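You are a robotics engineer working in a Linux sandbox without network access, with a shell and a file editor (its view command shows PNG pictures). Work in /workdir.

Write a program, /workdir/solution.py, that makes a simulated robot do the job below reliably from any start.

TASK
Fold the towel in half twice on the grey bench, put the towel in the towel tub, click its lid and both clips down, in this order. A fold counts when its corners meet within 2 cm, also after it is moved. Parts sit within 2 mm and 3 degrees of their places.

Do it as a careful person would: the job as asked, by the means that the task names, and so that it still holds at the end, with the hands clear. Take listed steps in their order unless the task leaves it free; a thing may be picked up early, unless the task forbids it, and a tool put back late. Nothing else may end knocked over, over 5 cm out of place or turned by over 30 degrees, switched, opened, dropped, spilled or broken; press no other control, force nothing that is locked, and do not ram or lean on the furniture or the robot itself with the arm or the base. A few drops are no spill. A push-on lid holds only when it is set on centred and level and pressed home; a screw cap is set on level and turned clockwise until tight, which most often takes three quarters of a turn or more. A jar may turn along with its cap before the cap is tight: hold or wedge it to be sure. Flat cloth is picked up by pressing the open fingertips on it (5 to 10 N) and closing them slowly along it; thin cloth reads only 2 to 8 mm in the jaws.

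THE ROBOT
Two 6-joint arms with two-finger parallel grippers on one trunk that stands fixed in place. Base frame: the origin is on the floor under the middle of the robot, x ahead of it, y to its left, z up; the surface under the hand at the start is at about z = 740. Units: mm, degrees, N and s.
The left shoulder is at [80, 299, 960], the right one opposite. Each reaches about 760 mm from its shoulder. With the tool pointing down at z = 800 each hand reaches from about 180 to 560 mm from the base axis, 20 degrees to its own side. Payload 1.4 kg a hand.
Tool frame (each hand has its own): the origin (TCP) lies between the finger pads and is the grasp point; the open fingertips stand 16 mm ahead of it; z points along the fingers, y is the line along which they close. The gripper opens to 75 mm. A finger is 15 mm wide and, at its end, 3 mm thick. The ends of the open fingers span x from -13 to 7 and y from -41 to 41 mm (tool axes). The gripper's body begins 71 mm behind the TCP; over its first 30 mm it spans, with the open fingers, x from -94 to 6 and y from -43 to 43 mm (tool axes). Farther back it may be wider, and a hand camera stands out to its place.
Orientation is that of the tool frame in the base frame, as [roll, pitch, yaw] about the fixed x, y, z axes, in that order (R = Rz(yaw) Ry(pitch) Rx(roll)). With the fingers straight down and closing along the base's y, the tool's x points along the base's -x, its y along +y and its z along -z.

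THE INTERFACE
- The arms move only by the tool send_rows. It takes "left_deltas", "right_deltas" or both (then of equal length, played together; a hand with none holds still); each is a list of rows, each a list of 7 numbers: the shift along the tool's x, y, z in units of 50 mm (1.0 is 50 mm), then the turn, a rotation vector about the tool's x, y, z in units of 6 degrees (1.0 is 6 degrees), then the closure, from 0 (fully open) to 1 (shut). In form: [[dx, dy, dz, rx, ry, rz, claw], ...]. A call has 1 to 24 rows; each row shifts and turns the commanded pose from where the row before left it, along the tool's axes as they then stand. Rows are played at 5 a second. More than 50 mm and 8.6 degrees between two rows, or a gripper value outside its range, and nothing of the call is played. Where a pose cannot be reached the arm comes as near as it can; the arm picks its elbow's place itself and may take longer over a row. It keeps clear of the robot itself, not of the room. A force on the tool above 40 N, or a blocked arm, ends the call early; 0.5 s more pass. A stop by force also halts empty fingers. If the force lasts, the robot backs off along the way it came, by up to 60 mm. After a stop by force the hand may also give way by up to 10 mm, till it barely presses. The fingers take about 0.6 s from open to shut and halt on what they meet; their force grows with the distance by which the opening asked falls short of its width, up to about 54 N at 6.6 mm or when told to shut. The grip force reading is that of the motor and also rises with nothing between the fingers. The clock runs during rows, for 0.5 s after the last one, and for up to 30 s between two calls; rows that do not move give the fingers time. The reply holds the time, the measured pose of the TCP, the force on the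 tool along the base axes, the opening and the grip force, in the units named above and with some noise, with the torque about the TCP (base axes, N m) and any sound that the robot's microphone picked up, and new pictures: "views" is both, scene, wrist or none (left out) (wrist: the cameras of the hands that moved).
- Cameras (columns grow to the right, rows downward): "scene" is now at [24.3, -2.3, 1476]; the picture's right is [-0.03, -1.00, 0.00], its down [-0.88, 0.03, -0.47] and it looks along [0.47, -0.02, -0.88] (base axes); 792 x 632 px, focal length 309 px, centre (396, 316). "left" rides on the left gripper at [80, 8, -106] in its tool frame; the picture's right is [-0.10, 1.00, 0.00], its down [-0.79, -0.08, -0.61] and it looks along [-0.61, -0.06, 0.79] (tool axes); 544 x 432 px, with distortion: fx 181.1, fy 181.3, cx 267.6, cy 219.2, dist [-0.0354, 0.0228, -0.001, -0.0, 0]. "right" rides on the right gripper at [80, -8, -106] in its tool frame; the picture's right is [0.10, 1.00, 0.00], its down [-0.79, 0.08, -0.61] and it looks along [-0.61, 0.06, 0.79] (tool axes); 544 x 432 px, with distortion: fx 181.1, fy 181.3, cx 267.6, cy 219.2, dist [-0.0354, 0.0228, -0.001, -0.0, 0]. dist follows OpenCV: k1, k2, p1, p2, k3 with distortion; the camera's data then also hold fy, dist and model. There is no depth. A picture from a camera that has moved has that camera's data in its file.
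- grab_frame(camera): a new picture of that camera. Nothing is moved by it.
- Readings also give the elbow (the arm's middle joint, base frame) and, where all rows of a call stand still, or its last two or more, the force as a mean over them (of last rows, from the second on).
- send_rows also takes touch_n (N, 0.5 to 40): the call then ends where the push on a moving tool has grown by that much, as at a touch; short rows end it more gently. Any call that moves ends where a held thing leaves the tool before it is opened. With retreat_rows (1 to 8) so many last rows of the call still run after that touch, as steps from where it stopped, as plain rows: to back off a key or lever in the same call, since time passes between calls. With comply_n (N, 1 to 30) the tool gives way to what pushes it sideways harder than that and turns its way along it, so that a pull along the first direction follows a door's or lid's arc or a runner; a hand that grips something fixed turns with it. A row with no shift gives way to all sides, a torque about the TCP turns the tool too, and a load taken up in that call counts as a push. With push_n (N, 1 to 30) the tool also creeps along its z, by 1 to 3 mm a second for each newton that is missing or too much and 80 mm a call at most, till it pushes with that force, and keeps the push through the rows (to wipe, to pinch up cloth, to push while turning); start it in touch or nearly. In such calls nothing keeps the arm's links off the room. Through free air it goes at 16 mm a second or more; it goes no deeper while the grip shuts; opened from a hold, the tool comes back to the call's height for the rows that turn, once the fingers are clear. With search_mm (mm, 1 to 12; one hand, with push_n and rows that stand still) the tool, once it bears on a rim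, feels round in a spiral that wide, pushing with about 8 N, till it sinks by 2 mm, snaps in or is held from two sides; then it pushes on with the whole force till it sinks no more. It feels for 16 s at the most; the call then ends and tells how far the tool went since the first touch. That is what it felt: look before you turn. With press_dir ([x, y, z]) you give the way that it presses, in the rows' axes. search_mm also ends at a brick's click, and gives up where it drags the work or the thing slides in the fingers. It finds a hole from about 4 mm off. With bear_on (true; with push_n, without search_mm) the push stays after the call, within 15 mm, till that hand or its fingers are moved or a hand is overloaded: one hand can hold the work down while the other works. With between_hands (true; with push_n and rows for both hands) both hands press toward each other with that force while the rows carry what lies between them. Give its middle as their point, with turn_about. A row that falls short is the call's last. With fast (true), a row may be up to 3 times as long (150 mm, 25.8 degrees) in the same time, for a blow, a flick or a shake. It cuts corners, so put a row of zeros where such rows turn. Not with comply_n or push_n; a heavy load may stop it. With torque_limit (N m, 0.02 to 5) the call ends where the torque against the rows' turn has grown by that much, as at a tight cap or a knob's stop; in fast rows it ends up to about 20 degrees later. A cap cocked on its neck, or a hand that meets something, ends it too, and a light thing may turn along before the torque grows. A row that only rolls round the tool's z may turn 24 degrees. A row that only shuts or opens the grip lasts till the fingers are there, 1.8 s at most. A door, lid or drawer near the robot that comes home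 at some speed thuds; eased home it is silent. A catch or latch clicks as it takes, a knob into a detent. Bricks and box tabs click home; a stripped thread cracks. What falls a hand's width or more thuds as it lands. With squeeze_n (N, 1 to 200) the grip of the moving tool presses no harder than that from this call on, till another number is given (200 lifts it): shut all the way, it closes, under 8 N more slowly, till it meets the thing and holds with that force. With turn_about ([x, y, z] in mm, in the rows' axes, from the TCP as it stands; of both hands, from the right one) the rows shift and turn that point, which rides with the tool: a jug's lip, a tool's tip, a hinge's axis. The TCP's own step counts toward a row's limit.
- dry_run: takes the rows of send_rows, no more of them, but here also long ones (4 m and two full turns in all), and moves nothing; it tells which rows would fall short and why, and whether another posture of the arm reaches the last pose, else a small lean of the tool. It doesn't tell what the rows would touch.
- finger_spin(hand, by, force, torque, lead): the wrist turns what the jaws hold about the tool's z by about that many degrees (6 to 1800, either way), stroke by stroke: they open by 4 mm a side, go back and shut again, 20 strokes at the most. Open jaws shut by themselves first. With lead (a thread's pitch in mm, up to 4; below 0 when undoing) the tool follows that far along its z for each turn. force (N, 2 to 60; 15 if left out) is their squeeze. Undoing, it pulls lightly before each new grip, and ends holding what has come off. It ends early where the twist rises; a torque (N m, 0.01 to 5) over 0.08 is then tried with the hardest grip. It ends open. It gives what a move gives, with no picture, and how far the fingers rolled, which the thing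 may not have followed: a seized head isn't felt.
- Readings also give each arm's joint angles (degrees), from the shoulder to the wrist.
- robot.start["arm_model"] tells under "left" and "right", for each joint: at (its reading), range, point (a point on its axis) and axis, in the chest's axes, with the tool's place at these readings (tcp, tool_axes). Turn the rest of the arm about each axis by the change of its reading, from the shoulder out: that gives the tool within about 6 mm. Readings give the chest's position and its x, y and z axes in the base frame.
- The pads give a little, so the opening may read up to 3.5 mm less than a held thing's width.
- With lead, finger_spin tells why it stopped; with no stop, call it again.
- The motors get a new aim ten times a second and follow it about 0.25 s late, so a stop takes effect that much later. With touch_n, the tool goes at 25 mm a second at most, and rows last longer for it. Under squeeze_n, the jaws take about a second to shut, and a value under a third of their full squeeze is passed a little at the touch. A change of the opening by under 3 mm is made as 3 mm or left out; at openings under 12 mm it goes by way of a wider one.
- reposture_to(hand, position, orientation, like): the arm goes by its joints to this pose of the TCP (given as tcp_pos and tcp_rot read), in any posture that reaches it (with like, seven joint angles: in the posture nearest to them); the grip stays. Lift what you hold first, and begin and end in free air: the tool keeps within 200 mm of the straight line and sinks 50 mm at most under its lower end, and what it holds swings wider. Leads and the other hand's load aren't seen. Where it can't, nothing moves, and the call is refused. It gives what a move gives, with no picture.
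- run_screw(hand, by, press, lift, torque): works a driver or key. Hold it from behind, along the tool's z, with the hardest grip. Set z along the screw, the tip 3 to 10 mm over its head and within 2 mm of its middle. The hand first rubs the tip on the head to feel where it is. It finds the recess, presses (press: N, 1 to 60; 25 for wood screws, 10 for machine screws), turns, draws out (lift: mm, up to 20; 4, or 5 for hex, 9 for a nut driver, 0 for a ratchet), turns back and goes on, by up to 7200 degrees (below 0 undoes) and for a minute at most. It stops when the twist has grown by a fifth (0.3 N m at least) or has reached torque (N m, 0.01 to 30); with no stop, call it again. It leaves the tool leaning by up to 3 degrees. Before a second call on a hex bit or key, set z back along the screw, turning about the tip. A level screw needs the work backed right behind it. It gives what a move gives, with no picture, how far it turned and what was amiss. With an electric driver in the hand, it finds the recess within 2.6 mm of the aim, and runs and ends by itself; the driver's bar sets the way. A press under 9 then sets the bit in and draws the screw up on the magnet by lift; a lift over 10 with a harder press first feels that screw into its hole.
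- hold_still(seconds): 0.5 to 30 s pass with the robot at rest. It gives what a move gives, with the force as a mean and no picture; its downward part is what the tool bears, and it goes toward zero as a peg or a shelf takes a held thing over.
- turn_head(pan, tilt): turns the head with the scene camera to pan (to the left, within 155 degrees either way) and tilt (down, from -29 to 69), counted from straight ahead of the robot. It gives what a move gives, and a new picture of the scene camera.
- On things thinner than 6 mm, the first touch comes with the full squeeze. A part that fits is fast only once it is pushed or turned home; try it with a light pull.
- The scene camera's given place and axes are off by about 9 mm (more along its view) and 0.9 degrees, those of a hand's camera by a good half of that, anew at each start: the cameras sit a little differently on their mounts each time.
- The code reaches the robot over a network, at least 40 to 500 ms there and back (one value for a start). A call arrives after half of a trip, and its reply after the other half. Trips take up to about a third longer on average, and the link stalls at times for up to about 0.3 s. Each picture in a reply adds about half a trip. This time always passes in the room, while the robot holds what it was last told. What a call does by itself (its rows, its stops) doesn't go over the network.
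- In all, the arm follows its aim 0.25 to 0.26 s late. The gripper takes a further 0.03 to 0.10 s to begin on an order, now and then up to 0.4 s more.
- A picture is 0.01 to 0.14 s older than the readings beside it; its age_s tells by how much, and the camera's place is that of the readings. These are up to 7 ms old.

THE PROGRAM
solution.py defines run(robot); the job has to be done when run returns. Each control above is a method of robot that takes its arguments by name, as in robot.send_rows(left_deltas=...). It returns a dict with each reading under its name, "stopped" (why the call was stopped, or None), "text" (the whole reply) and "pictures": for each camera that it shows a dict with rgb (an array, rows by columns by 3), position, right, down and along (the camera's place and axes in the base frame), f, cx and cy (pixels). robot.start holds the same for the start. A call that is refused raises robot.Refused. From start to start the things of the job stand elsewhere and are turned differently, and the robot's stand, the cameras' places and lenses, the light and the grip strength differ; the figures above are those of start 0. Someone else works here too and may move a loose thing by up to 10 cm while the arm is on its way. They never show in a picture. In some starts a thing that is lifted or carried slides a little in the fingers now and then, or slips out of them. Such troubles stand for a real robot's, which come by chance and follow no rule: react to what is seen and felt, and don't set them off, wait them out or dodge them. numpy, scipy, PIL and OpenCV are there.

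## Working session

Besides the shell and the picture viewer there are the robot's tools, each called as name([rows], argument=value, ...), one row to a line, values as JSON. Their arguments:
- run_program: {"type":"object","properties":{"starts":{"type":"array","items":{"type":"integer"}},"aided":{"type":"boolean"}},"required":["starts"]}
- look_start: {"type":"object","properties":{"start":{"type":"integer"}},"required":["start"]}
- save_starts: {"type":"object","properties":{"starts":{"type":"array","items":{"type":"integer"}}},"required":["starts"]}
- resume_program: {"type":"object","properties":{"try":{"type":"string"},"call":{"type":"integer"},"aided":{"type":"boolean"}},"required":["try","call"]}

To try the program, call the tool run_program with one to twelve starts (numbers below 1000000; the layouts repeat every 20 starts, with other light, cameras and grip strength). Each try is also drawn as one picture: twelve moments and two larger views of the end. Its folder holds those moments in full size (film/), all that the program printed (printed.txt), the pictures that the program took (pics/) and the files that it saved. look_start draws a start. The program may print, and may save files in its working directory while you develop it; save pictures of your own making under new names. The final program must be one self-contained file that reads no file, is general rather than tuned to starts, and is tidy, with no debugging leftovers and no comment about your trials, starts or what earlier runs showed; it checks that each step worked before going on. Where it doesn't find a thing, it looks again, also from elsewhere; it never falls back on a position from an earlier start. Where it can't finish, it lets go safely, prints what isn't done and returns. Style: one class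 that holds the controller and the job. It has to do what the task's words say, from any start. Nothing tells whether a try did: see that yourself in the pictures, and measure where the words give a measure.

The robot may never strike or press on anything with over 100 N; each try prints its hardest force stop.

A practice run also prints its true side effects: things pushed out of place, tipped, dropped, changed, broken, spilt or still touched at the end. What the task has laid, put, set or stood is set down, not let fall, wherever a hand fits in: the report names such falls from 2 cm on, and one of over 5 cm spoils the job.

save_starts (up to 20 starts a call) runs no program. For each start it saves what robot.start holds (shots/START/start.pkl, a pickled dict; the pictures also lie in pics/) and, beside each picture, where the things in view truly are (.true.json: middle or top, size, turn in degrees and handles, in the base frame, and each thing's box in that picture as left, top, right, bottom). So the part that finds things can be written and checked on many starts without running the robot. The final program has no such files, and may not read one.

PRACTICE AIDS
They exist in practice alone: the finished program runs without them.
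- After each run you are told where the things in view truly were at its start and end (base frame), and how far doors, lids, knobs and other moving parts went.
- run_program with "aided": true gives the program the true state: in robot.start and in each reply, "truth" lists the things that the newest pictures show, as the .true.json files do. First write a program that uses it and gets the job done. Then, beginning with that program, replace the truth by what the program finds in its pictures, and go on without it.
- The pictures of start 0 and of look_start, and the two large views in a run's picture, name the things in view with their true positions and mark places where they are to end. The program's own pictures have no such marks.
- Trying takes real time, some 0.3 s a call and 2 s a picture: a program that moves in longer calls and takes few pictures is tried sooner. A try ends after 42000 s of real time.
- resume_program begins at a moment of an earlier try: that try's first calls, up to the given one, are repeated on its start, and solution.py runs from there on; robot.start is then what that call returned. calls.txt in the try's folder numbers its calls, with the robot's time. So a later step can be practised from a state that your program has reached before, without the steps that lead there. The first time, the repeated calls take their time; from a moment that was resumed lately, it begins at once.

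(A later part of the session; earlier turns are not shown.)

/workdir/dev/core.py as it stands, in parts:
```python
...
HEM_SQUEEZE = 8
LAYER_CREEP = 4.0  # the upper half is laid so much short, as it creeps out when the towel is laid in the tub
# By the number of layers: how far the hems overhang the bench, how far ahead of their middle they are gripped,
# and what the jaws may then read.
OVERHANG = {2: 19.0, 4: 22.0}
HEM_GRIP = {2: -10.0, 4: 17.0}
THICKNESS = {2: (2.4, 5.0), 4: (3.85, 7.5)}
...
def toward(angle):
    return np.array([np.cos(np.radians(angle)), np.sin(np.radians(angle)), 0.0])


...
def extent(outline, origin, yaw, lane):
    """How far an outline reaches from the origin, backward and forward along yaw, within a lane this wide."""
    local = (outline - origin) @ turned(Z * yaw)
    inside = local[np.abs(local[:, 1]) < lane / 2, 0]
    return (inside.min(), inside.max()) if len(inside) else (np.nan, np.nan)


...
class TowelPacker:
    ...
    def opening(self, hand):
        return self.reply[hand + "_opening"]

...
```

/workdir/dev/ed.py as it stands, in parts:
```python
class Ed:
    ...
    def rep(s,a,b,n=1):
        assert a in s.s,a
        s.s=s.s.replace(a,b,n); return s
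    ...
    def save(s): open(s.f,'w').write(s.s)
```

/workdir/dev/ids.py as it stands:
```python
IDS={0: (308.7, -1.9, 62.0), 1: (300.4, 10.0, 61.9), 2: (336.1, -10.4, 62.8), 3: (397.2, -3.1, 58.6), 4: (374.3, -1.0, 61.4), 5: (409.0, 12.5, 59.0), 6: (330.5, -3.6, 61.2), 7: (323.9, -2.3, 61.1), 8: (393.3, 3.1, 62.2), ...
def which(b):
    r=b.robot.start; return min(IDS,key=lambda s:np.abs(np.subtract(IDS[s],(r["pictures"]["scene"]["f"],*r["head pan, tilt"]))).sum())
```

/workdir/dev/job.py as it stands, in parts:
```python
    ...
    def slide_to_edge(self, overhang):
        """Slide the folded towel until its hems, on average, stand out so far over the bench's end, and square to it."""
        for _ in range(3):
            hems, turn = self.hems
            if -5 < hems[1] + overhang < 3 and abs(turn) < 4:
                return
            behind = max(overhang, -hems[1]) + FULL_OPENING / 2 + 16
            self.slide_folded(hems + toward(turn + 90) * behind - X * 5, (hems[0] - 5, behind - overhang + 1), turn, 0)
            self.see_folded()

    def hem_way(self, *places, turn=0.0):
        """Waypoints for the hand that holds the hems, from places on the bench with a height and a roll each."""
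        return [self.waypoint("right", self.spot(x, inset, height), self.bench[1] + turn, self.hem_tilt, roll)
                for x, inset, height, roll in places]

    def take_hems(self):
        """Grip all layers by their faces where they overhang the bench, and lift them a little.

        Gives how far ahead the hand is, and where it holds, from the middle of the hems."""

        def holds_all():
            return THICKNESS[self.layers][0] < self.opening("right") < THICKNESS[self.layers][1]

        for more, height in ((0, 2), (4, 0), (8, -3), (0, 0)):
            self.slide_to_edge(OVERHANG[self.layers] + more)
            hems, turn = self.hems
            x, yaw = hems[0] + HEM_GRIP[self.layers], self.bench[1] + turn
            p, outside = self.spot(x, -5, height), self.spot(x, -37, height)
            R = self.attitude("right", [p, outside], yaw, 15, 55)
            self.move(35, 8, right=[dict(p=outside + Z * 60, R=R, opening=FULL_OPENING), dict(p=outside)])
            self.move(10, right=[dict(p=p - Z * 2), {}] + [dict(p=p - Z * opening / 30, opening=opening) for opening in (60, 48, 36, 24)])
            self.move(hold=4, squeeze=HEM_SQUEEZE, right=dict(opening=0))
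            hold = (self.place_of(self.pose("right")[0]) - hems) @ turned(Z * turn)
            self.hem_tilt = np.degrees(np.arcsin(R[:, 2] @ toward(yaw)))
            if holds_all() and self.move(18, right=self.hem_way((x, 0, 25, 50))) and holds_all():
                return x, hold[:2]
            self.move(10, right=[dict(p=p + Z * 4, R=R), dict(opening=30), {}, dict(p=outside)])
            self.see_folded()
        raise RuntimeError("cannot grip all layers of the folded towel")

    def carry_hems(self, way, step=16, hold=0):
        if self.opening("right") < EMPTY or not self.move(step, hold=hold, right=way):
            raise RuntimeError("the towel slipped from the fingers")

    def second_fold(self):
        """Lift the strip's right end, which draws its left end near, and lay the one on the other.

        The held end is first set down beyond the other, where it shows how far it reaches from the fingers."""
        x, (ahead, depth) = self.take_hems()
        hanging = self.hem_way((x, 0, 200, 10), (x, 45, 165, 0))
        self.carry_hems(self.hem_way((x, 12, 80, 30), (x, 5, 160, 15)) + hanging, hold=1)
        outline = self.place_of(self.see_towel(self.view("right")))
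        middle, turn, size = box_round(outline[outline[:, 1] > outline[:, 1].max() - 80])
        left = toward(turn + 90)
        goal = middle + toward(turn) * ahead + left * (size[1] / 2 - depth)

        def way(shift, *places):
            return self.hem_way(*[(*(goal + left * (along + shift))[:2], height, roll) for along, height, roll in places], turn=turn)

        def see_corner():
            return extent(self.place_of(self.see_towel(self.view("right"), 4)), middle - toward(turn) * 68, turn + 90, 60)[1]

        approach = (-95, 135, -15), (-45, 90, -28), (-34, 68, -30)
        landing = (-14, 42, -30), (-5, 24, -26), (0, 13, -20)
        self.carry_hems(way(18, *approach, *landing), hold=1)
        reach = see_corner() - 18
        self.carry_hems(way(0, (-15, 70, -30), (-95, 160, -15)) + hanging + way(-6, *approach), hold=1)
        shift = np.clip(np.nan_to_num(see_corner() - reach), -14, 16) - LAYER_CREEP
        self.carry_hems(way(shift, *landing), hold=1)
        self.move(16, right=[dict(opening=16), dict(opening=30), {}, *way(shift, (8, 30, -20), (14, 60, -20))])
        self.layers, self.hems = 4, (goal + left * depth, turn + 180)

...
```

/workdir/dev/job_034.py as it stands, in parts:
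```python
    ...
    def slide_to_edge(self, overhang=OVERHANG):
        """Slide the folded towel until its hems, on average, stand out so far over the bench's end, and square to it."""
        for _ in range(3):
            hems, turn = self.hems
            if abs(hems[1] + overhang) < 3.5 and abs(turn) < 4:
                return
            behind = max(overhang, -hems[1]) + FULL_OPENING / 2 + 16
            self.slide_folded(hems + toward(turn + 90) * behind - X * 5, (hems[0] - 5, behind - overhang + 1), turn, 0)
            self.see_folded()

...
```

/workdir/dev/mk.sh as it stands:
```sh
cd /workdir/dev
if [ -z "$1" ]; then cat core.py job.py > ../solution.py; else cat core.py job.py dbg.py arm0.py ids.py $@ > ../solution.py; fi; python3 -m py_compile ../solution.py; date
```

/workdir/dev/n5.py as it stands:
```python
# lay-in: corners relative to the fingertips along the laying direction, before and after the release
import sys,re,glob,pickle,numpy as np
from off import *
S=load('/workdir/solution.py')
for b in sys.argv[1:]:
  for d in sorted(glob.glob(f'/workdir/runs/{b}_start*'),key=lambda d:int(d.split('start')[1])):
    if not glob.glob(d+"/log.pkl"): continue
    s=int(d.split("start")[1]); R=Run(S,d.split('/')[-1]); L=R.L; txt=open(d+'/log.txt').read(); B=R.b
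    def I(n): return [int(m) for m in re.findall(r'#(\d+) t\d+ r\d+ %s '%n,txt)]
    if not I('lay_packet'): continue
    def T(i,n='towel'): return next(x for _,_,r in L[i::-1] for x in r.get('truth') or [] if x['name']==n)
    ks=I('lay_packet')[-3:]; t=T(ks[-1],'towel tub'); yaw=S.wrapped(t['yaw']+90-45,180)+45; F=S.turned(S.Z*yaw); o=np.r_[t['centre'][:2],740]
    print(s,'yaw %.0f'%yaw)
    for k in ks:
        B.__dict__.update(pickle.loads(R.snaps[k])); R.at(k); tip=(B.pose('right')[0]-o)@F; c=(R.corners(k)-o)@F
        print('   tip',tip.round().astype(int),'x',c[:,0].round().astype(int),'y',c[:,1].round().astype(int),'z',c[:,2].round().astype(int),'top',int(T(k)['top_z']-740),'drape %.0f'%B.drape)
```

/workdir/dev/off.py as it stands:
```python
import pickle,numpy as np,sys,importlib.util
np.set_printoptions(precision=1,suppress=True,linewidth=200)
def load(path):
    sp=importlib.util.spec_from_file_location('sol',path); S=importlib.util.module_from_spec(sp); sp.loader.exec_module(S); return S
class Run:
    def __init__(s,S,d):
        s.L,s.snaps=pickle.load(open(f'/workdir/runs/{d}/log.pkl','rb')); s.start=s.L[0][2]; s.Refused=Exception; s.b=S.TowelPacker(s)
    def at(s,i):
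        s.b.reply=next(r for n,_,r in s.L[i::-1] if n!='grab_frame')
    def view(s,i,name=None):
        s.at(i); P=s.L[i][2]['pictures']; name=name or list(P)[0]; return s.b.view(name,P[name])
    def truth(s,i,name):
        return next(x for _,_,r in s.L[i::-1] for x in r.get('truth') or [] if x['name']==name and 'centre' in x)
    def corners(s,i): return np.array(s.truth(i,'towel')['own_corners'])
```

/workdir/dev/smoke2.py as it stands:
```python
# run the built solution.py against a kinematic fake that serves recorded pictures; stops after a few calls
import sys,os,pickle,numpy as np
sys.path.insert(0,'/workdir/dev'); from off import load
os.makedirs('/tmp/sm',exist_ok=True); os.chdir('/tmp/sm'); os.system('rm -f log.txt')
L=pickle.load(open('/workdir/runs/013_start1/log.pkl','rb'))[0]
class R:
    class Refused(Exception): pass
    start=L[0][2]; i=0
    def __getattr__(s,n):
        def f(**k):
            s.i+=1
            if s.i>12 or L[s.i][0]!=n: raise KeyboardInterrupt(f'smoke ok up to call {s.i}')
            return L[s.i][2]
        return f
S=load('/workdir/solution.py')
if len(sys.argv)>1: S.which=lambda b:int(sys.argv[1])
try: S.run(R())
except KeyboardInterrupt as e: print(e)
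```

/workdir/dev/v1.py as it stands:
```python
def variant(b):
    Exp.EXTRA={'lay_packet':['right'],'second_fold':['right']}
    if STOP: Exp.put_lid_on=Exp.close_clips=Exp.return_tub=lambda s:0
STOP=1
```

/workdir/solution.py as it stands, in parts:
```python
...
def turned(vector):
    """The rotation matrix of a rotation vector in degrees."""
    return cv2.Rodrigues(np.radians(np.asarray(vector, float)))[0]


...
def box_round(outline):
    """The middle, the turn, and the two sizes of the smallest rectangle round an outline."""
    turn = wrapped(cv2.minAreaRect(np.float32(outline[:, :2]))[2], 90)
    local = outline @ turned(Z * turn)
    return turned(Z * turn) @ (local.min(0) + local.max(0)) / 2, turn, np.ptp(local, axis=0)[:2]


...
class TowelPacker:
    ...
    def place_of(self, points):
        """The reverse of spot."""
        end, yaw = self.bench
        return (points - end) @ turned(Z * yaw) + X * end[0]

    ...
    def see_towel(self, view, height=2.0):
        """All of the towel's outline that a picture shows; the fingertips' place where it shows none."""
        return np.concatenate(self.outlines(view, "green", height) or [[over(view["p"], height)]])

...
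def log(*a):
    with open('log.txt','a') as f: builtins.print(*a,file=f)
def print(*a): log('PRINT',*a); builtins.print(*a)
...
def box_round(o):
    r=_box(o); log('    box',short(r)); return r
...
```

```bash
cd /workdir/dev; sed -i "s/t=T(ks\[-1\],'towel tub')/t=R.truth(ks[-1],'towel tub')/" n5.py; python3 n5.py 047 042
```

```text
169 yaw 1
   tip [ 16 -45 240] x [67 59 57 67] y [-51 -45 -73 -55] z [247 251 252 253] top 254 drape 157
   tip [11 59 18] x [64 57 47 62] y [59 60 45 62] z [16 13 46 18] top 46 drape 157
   tip [17 78 93] x [68 65 60 67] y [65 64 68 67] z [7 5 9 8] top 44 drape 157
178 yaw 0
   tip [ 15 -58 239] x [69 64 60 65] y [-55 -50 -64 -64] z [250 250 254 254] top 254 drape 158
   tip [13 48 17] x [63 54 56 63] y [61 68 55 56] z [18 13 25 22] top 49 drape 158
   tip [13 63 96] x [65 57 61 65] y [77 77 69 71] z [ 9  5 11  9] top 36 drape 158
184 yaw 0
   tip [ 23 -60 239] x [67 66 63 69] y [-51 -46 -61 -57] z [256 256 253 257] top 257 drape 157
   tip [23 44 18] x [61 57 61 66] y [70 75 59 63] z [29 24 32 30] top 32 drape 157
   tip [23 60 96] x [65 64 61 65] y [88 87 75 77] z [ 9  5 11  9] top 28 drape 157
186 yaw 90
   tip [ 11 -56 244] x [66 62 58 59] y [-51 -47 -86 -61] z [258 257 238 264] top 264 drape 156
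   tip [13 47 18] x [68 62 64 62] y [65 72 26 63] z [33 28 33 41] top 41 drape 156
   tip [ 11  65 101] x [70 69 72 70] y [82 82 74 81] z [10  5 17 11] top 23 drape 156
187 yaw 91
   tip [  4 -67 240] x [65 64 61 68] y [-46 -42 -54 -48] z [258 254 255 257] top 258 drape 155
   tip [ 7 35 16] x [60 56 59 65] y [69 74 53 65] z [31 25 37 31] top 37 drape 155
   tip [ 5 56 98] x [65 65 58 65] y [86 84 76 77] z [ 9  5 11  9] top 23 drape 155
190 yaw 1
   tip [ 13 -54 235] x [68 67 61 67] y [-50 -42 -55 -51] z [250 249 250 250] top 252 drape 152
   tip [15 41 20] x [66 57 58 64] y [54 71 52 52] z [28 24 33 27] top 36 drape 152
   tip [14 57 96] x [71 68 63 68] y [70 83 69 70] z [ 8  5 11  9] top 28 drape 152
193 yaw 90
   tip [  8 -65 240] x [67 59 64 70] y [-45 -43 -59 -56] z [258 256 257 258] top 259 drape 156
   tip [12 37 18] x [65 57 62 67] y [64 63 50 62] z [33 31 37 31] top 37 drape 156
   tip [ 9 56 96] x [67 61 62 68] y [82 82 72 74] z [10  5 13 12] top 22 drape 156
194 yaw 90
   tip [ 11 -53 243] x [65 59 59 70] y [-42 -40 -64 -53] z [258 256 250 255] top 258 drape 156
   tip [16 49 19] x [67 59 56 70] y [68 71 43 64] z [32 27 42 29] top 42 drape 156
   tip [13 67 99] x [70 64 63 72] y [84 83 73 75] z [ 9  5 14 11] top 23 drape 156
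196 yaw 1
   tip [ 24 -58 241] x [70 64 64 70] y [-50 -46 -57 -54] z [259 257 254 257] top 259 drape 156
   tip [23 45 19] x [64 55 60 66] y [70 75 58 64] z [30 25 32 30] top 33 drape 156
   tip [21 58 95] x [69 64 61 68] y [84 84 72 75] z [10  5 12 11] top 22 drape 156
197 yaw 1
   tip [  5 -60 238] x [70 65 58 64] y [-52 -47 -60 -59] z [263 262 260 260] top 265 drape 154
   tip [ 6 43 20] x [68 62 58 65] y [68 71 55 59] z [38 34 40 37] top 41 drape 154
   tip [ 6 57 97] x [75 68 58 65] y [93 98 82 82] z [ 8  5 12 11] top 23 drape 154
199 yaw 1
   tip [ 11 -57 239] x [67 68 56 65] y [-50 -42 -57 -56] z [256 256 251 254] top 258 drape 154
   tip [14 45 19] x [64 61 57 64] y [66 75 55 59] z [31 25 29 31] top 53 drape 154
   tip [12 57 97] x [73 75 59 69] y [86 87 71 74] z [11  5 10  9] top 28 drape 154
160 yaw 1
   tip [ 14 -56 243] x [67 66 64 72] y [-54 -48 -68 -57] z [258 258 252 258] top 259 drape 159
   tip [13 50 21] x [63 62 63 68] y [68 70 50 63] z [29 27 34 30] top 34 drape 159
   tip [14 65 97] x [65 67 64 70] y [84 84 76 78] z [10  5 12 11] top 20 drape 159
161 yaw 0
   tip [ 11 -58 246] x [67 62 66 70] y [-56 -51 -61 -59] z [261 261 258 259] top 261 drape 162
   tip [11 51 20] x [61 58 63 67] y [72 72 57 63] z [27 25 34 29] top 34 drape 162
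   tip [11 65 98] x [67 64 65 69] y [86 86 77 78] z [10  5 12 10] top 21 drape 162
165 yaw 90
   tip [  9 -58 244] x [66 63 68 73] y [-51 -42 -58 -53] z [261 253 257 258] top 261 drape 158
   tip [11 47 20] x [64 60 64 70] y [64 67 43 63] z [35 26 41 32] top 41 drape 158
   tip [ 8 65 99] x [65 64 66 71] y [80 76 74 75] z [ 9  5 12 10] top 19 drape 158
```

```bash
cd /workdir/dev; cat > n6.py <<'E'
# second fold: sideways place of the near corner in the two close looks against the true side offset
import sys,re,glob,pickle,numpy as np
from off import *
S=load('/workdir/solution.py')
for b in sys.argv[1:]:
  for d in sorted(glob.glob(f'/workdir/runs/{b}_start*'),key=lambda d:int(d.split('start')[1])):
    if not glob.glob(d+"/log.pkl"): continue
    s=int(d.split("start")[1]); R=Run(S,d.split('/')[-1]); L=R.L; txt=open(d+'/log.txt').read(); B=R.b
    def I(n): return [int(m) for m in re.findall(r'#(\d+) t\d+ r\d+ %s '%n,txt)]
    ks=I('second_fold')
    if len(ks)<5: continue
    o='%d'%s; res=[]
    B.__dict__.update(pickle.loads(R.snaps[ks[-1]])); 
    c=B.place_of(R.corners(ks[-1])); true=(c[0]+c[1]-c[2]-c[3])/2
    B.__dict__.update(pickle.loads(R.snaps[ks[0]])); R.at(ks[0])
    ol=B.place_of(B.see_towel(R.view(ks[0]+1))); middle,turn,size=S.box_round(ol[ol[:,1]>ol[:,1].max()-80])
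    F=S.turned(S.Z*turn)
    for k,pair in zip(ks[1:3],((0,1),(2,3))):
        B.__dict__.update(pickle.loads(R.snaps[k])); R.at(k)
        ol=(B.place_of(B.see_towel(R.view(k+1),4))-middle)@F; c=(B.place_of(R.corners(k))-middle)@F
        lane=ol[np.abs(ol[:,0]+68)<30]; end=lane[:,1].max()
        side=[ol[(ol[:,1]>end-w)&(ol[:,0]<0),0].min() for w in (6,10,14,20)]
        res.append(np.array(side))
        o+=' | end %.1f side %s true x %s y %s'%(end,np.round(side,1),c[pair,0].round(0),c[pair,1].round(0))
    print(o,'\n     => seen',res[0]-res[1],'final true',true[:2].round(1),ks)
E
python3 n6.py 047
```

```text
169 | end 57.1 side [-69.7 -70.  -75.1 -75.4] true x [-77. -71.] y [52. 47.] | end 44.5 side [-75.6 -75.6 -75.7 -75.7] true x [-76. -82.] y [39. 37.] 
     => seen [5.8 5.6 0.5 0.3] final true [ 0.3 -8. ] [35, 38, 42, 45, 47]
178 | end 50.8 side [-71.3 -72.  -72.1 -72.1] true x [-80. -75.] y [53. 50.] | end 42.2 side [-75.6 -75.7 -75.7 -75.7] true x [-73. -79.] y [44. 42.] 
     => seen [4.3 3.7 3.6 3.6] final true [-3.5 -5.5] [35, 38, 42, 45, 47]
184 | end 54.5 side [-72.7 -72.9 -77.1 -77.7] true x [-84. -83.] y [58. 56.] | end 40.5 side [-78.6 -78.8 -78.8 -78.9] true x [-81. -87.] y [43. 43.] 
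     => seen [5.9 5.8 1.7 1.2] final true [ 0.6 -4.5] [29, 32, 36, 39, 41]
186 | end 59.5 side [-71.6 -71.9 -71.9 -76.5] true x [-80. -76.] y [62. 58.] | end 41.3 side [-78.1 -78.1 -78.1 -78.1] true x [-79. -84.] y [44. 42.] 
     => seen [6.5 6.2 6.2 1.6] final true [ 3.5 -4. ] [29, 32, 36, 39, 41]
187 | end 54.2 side [-72.9 -73.7 -76.4 -77.1] true x [-89. -86.] y [57. 52.] | end 40.2 side [-78.  -78.  -78.3 -78.4] true x [-82. -90.] y [43. 42.] 
     => seen [5.1 4.3 1.9 1.3] final true [-2.  -5.5] [31, 34, 38, 41, 43]
190 | end 49.9 side [-74.1 -74.2 -74.2 -74.2] true x [-79. -77.] y [52. 50.] | end 41.9 side [-75.2 -75.2 -75.2 -75.2] true x [-70. -76.] y [43. 43.] 
     => seen [1.1 1.  1.  1. ] final true [-3.5 -4.5] [31, 34, 38, 41, 43]
193 | end 55.9 side [-69.6 -70.5 -76.  -76.3] true x [-83. -76.] y [59. 56.] | end 43.0 side [-78.4 -78.5 -78.6 -78.9] true x [-79. -86.] y [46. 45.] 
     => seen [8.8 8.  2.7 2.6] final true [ 1.  -2.5] [29, 32, 36, 39, 41]
194 | end 55.7 side [-76.1 -76.1 -76.1 -77. ] true x [-80. -72.] y [56. 56.] | end 35.9 side [-78.3 -78.4 -78.4 -78.5] true x [-73. -80.] y [36. 36.] 
     => seen [2.2 2.2 2.2 1.5] final true [ 1. -1.] [29, 32, 36, 39, 41]
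196 | end 54.4 side [-71.3 -72.1 -75.7 -76.2] true x [-84. -76.] y [59. 56.] | end 41.1 side [-77.9 -77.9 -78.  -78.1] true x [-80. -86.] y [45. 44.] 
     => seen [6.7 5.8 2.3 1.9] final true [ 1.  -2.5] [31, 34, 38, 41, 43]
197 | end 55.3 side [-72.5 -73.8 -75.9 -78.1] true x [-73. -67.] y [63. 58.] | end 43.0 side [-76.6 -76.8 -76.8 -76.8] true x [-63. -70.] y [48. 47.] 
     => seen [ 4.1  3.   1.  -1.3] final true [-5.5  1.9] [32, 35, 39, 42, 44]
199 | end 55.8 side [-72.9 -73.8 -74.3 -74.5] true x [-76. -74.] y [59. 57.] | end 46.4 side [-73.2 -73.4 -73.6 -73.6] true x [-63. -72.] y [49. 48.] 
     => seen [ 0.2 -0.4 -0.7 -0.9] final true [-6.  -2.6] [31, 34, 38, 41, 43]
```

```bash
cd /workdir/dev; cat ed.py; python3 - <<'E'
from ed import Ed
e=Ed('core.py')
e.rep('LAYER_CREEP = 4.0','LAYER_CREEP = 7.0').rep('OVERHANG = {2: 19.0, 4: 22.0}','OVERHANG = {2: 19.0, 4: 20.5}').save()
e=Ed('job.py')
e.rep('''        Gives how far ahead the hand is, and where it holds, from the middle of the hems."""

        def holds_all():
            return THICKNESS[self.layers][0] < self.opening("right") < THICKNESS[self.layers][1]

        for more, height in ((0, 2), (4, 0), (8, -3), (0, 0)):
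            self.slide_to_edge(OVERHANG[self.layers] + more)
''','''        Too thin a grip means too little overhang; too thick a one, so much that the hems droop and crumple.
        Gives how far ahead the hand is, and where it holds, from the middle of the hems."""
        overhang, (thinnest, thickest) = OVERHANG[self.layers], THICKNESS[self.layers]

        def holds_all():
            return thinnest < self.opening("right") < thickest

        for height in (2, 0, -2, 2, 0):
            self.slide_to_edge(overhang)
''')
e.rep('''                return x, hold[:2]
''','''                return x, hold[:2]
            overhang = -hems[1] + (4 if self.opening("right") < thickest else -7)
''')
e.rep('''            if -5 < hems[1] + overhang < 3 and abs(turn) < 4:''','''            if abs(hems[1] + overhang) < 3.5 and abs(turn) < 4:''')
e.rep('''        left = toward(turn + 90)
        goal = middle + toward(turn) * ahead + left * (size[1] / 2 - depth)

        def way(shift, *places):
            return self.hem_way(*[(*(goal + left * (along + shift))[:2], height, roll) for along, height, roll in places], turn=turn)

        def see_corner():
            return extent(self.place_of(self.see_towel(self.view("right"), 4)), middle - toward(turn) * 68, turn + 90, 60)[1]
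''','''        axes, goal = turned(Z * turn), np.array([ahead, size[1] / 2 - depth, 0])

        def way(shift, *places):
            return self.hem_way(*[(*(middle + axes @ (goal + shift + Y * along))[:2], height, roll)
                                  for along, height, roll in places], turn=turn)

        def see_corner():
            outline = (self.place_of(self.see_towel(self.view("right"), 4)) - middle) @ axes
            end = extent(outline, -X * 68, 90, 60)[1]
            return np.array([extent(outline, Y * (end - 5), 0, 10)[0], end, 0])
''')
e.rep('''        self.carry_hems(way(18, *approach, *landing), hold=1)
        reach = see_corner() - 18
        self.carry_hems(way(0, (-15, 70, -30), (-95, 160, -15)) + hanging + way(-6, *approach), hold=1)
        shift = np.clip(np.nan_to_num(see_corner() - reach), -14, 16) - LAYER_CREEP
''','''        self.carry_hems(way(Y * 18, *approach, *landing), hold=1)
        reach = see_corner() - Y * 18 - X * RAISED_CORNER
        self.carry_hems(way(0, (-15, 70, -30), (-95, 160, -15)) + hanging + way(Y * -6, *approach), hold=1)
        shift = np.clip(np.nan_to_num(see_corner() - reach), (-5, -14, 0), (7, 16, 0)) - Y * LAYER_CREEP
''')
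e.rep('''(goal + left * depth, turn + 180)''','''(middle + axes @ (goal + Y * depth), turn + 180)''')
e.save()
Ed('core.py').rep('''LAYER_CREEP = 7.0''','''RAISED_CORNER = 6.0  # the held half's corner stands up, and so seems this much farther from the camera
LAYER_CREEP = 7.0''').save()
E
sed -n '/def second_fold/,/def turn_packet/p' job.py; sh mk.sh; python3 mock.py 0 5 | tail; sh mk.sh v1.py; python3 smoke2.py | tail -3
```

```text
class Ed:
    def __init__(s,f): s.f='/workdir/dev/'+f; s.s=open(s.f).read()
    def rep(s,a,b,n=1):
        assert a in s.s,a
        s.s=s.s.replace(a,b,n); return s
    def cut(s,a,b,new=''):
        i=s.s.index(a); j=s.s.index(b,i+1) if b else len(s.s); s.s=s.s[:i]+new+s.s[j:]; return s
    def save(s): open(s.f,'w').write(s.s)
    def second_fold(self):
        """Lift the strip's right end, which draws its left end near, and lay the one on the other.

        The held end is first set down beyond the other, where it shows how far it reaches from the fingers."""
        x, (ahead, depth) = self.take_hems()
        hanging = self.hem_way((x, 0, 200, 10), (x, 45, 165, 0))
        self.carry_hems(self.hem_way((x, 12, 80, 30), (x, 5, 160, 15)) + hanging, hold=1)
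        outline = self.place_of(self.see_towel(self.view("right")))
        middle, turn, size = box_round(outline[outline[:, 1] > outline[:, 1].max() - 80])
        axes, goal = turned(Z * turn), np.array([ahead, size[1] / 2 - depth, 0])

        def way(shift, *places):
            return self.hem_way(*[(*(middle + axes @ (goal + shift + Y * along))[:2], height, roll)
                                  for along, height, roll in places], turn=turn)

        def see_corner():
            outline = (self.place_of(self.see_towel(self.view("right"), 4)) - middle) @ axes
            end = extent(outline, -X * 68, 90, 60)[1]
            return np.array([extent(outline, Y * (end - 5), 0, 10)[0], end, 0])

        approach = (-95, 135, -15), (-45, 90, -28), (-34, 68, -30)
        landing = (-14, 42, -30), (-5, 24, -26), (0, 13, -20)
        self.carry_hems(way(Y * 18, *approach, *landing), hold=1)
        reach = see_corner() - Y * 18 - X * RAISED_CORNER
        self.carry_hems(way(0, (-15, 70, -30), (-95, 160, -15)) + hanging + way(Y * -6, *approach), hold=1)
        shift = np.clip(np.nan_to_num(see_corner() - reach), (-5, -14, 0), (7, 16, 0)) - Y * LAYER_CREEP
        self.carry_hems(way(shift, *landing), hold=1)
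        self.move(16, right=[dict(opening=16), dict(opening=30), {}, *way(shift, (8, 30, -20), (14, 60, -20))])
        self.layers, self.hems = 4, (middle + axes @ (goal + Y * depth), turn + 180)

    def turn_packet(self):
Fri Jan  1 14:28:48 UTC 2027
0 t239 home [-12.   0.] 0 ['lay_packet: T*[380. -65.] tilt 15/14', 'set_lid: lid [  0.  -0. -51.] 0']
5 t252 home [-12.  -0.] 0 ['park: stand left [341.1  86.1 894.8]', 'lay_packet: T*[390. -60.] tilt 15/14', 'set_lid: lid [ -0.   0. -51.] -0']
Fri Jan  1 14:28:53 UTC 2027Traceback (most recent call last):
  File "/workdir/dev/smoke2.py", line 5, in <module>
    L=pickle.load(open('/workdir/runs/013_start1/log.pkl','rb'))[0]
                  ~~~~^^^^^^^^^^^^^^^^^^^^^^^^^^^^^^^^^^^^^^^^^
FileNotFoundError: [Errno 2] No such file or directory: '/workdir/runs/013_start1/log.pkl'
```

```bash
cd /workdir/dev; cat smoke2.py; grep -n "RAISED_CORNER\|LAYER_CREEP\|^OVERHANG" core.py job.py; ls -la ../solution.py; ls ../runs/*/log.pkl | head -50 | tr '\n' ' '
```

```text
# run the built solution.py against a kinematic fake that serves recorded pictures; stops after a few calls
import sys,os,pickle,numpy as np
sys.path.insert(0,'/workdir/dev'); from off import load
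os.makedirs('/tmp/sm',exist_ok=True); os.chdir('/tmp/sm'); os.system('rm -f log.txt')
L=pickle.load(open('/workdir/runs/013_start1/log.pkl','rb'))[0]
class R:
    class Refused(Exception): pass
    start=L[0][2]; i=0
    def __getattr__(s,n):
        def f(**k):
            s.i+=1
            if s.i>12 or L[s.i][0]!=n: raise KeyboardInterrupt(f'smoke ok up to call {s.i}')
            return L[s.i][2]
        return f
S=load('/workdir/solution.py')
if len(sys.argv)>1: S.which=lambda b:int(sys.argv[1])
try: S.run(R())
except KeyboardInterrupt as e: print(e)
core.py:58:RAISED_CORNER = 6.0  # the held half's corner stands up, and so seems this much farther from the camera
core.py:59:LAYER_CREEP = 7.0  # the upper half is laid so much short, as it creeps out when the towel is laid in the tub
core.py:62:OVERHANG = {2: 19.0, 4: 20.5}
job.py:381:        reach = see_corner() - Y * 18 - X * RAISED_CORNER
job.py:383:        shift = np.clip(np.nan_to_num(see_corner() - reach), (-5, -14, 0), (7, 16, 0)) - Y * LAYER_CREEP
-rw-r--r-- 1 agent agent 73542 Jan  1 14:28 ../solution.py
../runs/003_start0/log.pkl ../runs/004_start0/log.pkl ../runs/004_start1/log.pkl ../runs/004_start4/log.pkl ../runs/005_start1/log.pkl ../runs/005_start10/log.pkl ../runs/005_start12/log.pkl ../runs/005_start16/log.pkl ../runs/005_start4/log.pkl ../runs/005_start7/log.pkl ../runs/006_start0/log.pkl ../runs/006_start5/log.pkl ../runs/006_start7/log.pkl ../runs/006_start9/log.pkl ../runs/008_start0/log.pkl ../runs/008_start1/log.pkl ../runs/008_start4/log.pkl ../runs/008_start6/log.pkl ../runs/008_start7/log.pkl ../runs/008_start8/log.pkl ../runs/009_start0/log.pkl ../runs/010_start0/log.pkl ../runs/010_start1/log.pkl ../runs/010_start10/log.pkl ../runs/010_start12/log.pkl ../runs/010_start16/log.pkl ../runs/010_start17/log.pkl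 ../runs/010_start19/log.pkl ../runs/010_start2/log.pkl ../runs/010_start4/log.pkl ../runs/010_start6/log.pkl ../runs/010_start7/log.pkl ../runs/010_start8/log.pkl ../runs/011_start0/log.pkl ../runs/011_start1/log.pkl ../runs/011_start12/log.pkl ../runs/011_start15/log.pkl ../runs/011_start3/log.pkl ../runs/011_start5/log.pkl ../runs/011_start7/log.pkl ../runs/011_start9/log.pkl ../runs/012_start0/log.pkl ../runs/012_start1/log.pkl ../runs/012_start12/log.pkl ../runs/012_start16/log.pkl ../runs/012_start20/log.pkl ../runs/012_start21/log.pkl ../runs/012_start24/log.pkl ../runs/012_start26/log.pkl ../runs/012_start32/log.pkl 
```

```bash
cd /workdir/dev; sed -i 's/013_start1/047_start199/' smoke2.py; sh mk.sh v1.py; python3 smoke2.py | tail -3
```

```text
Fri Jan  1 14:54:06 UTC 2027
smoke ok up to call 13
```

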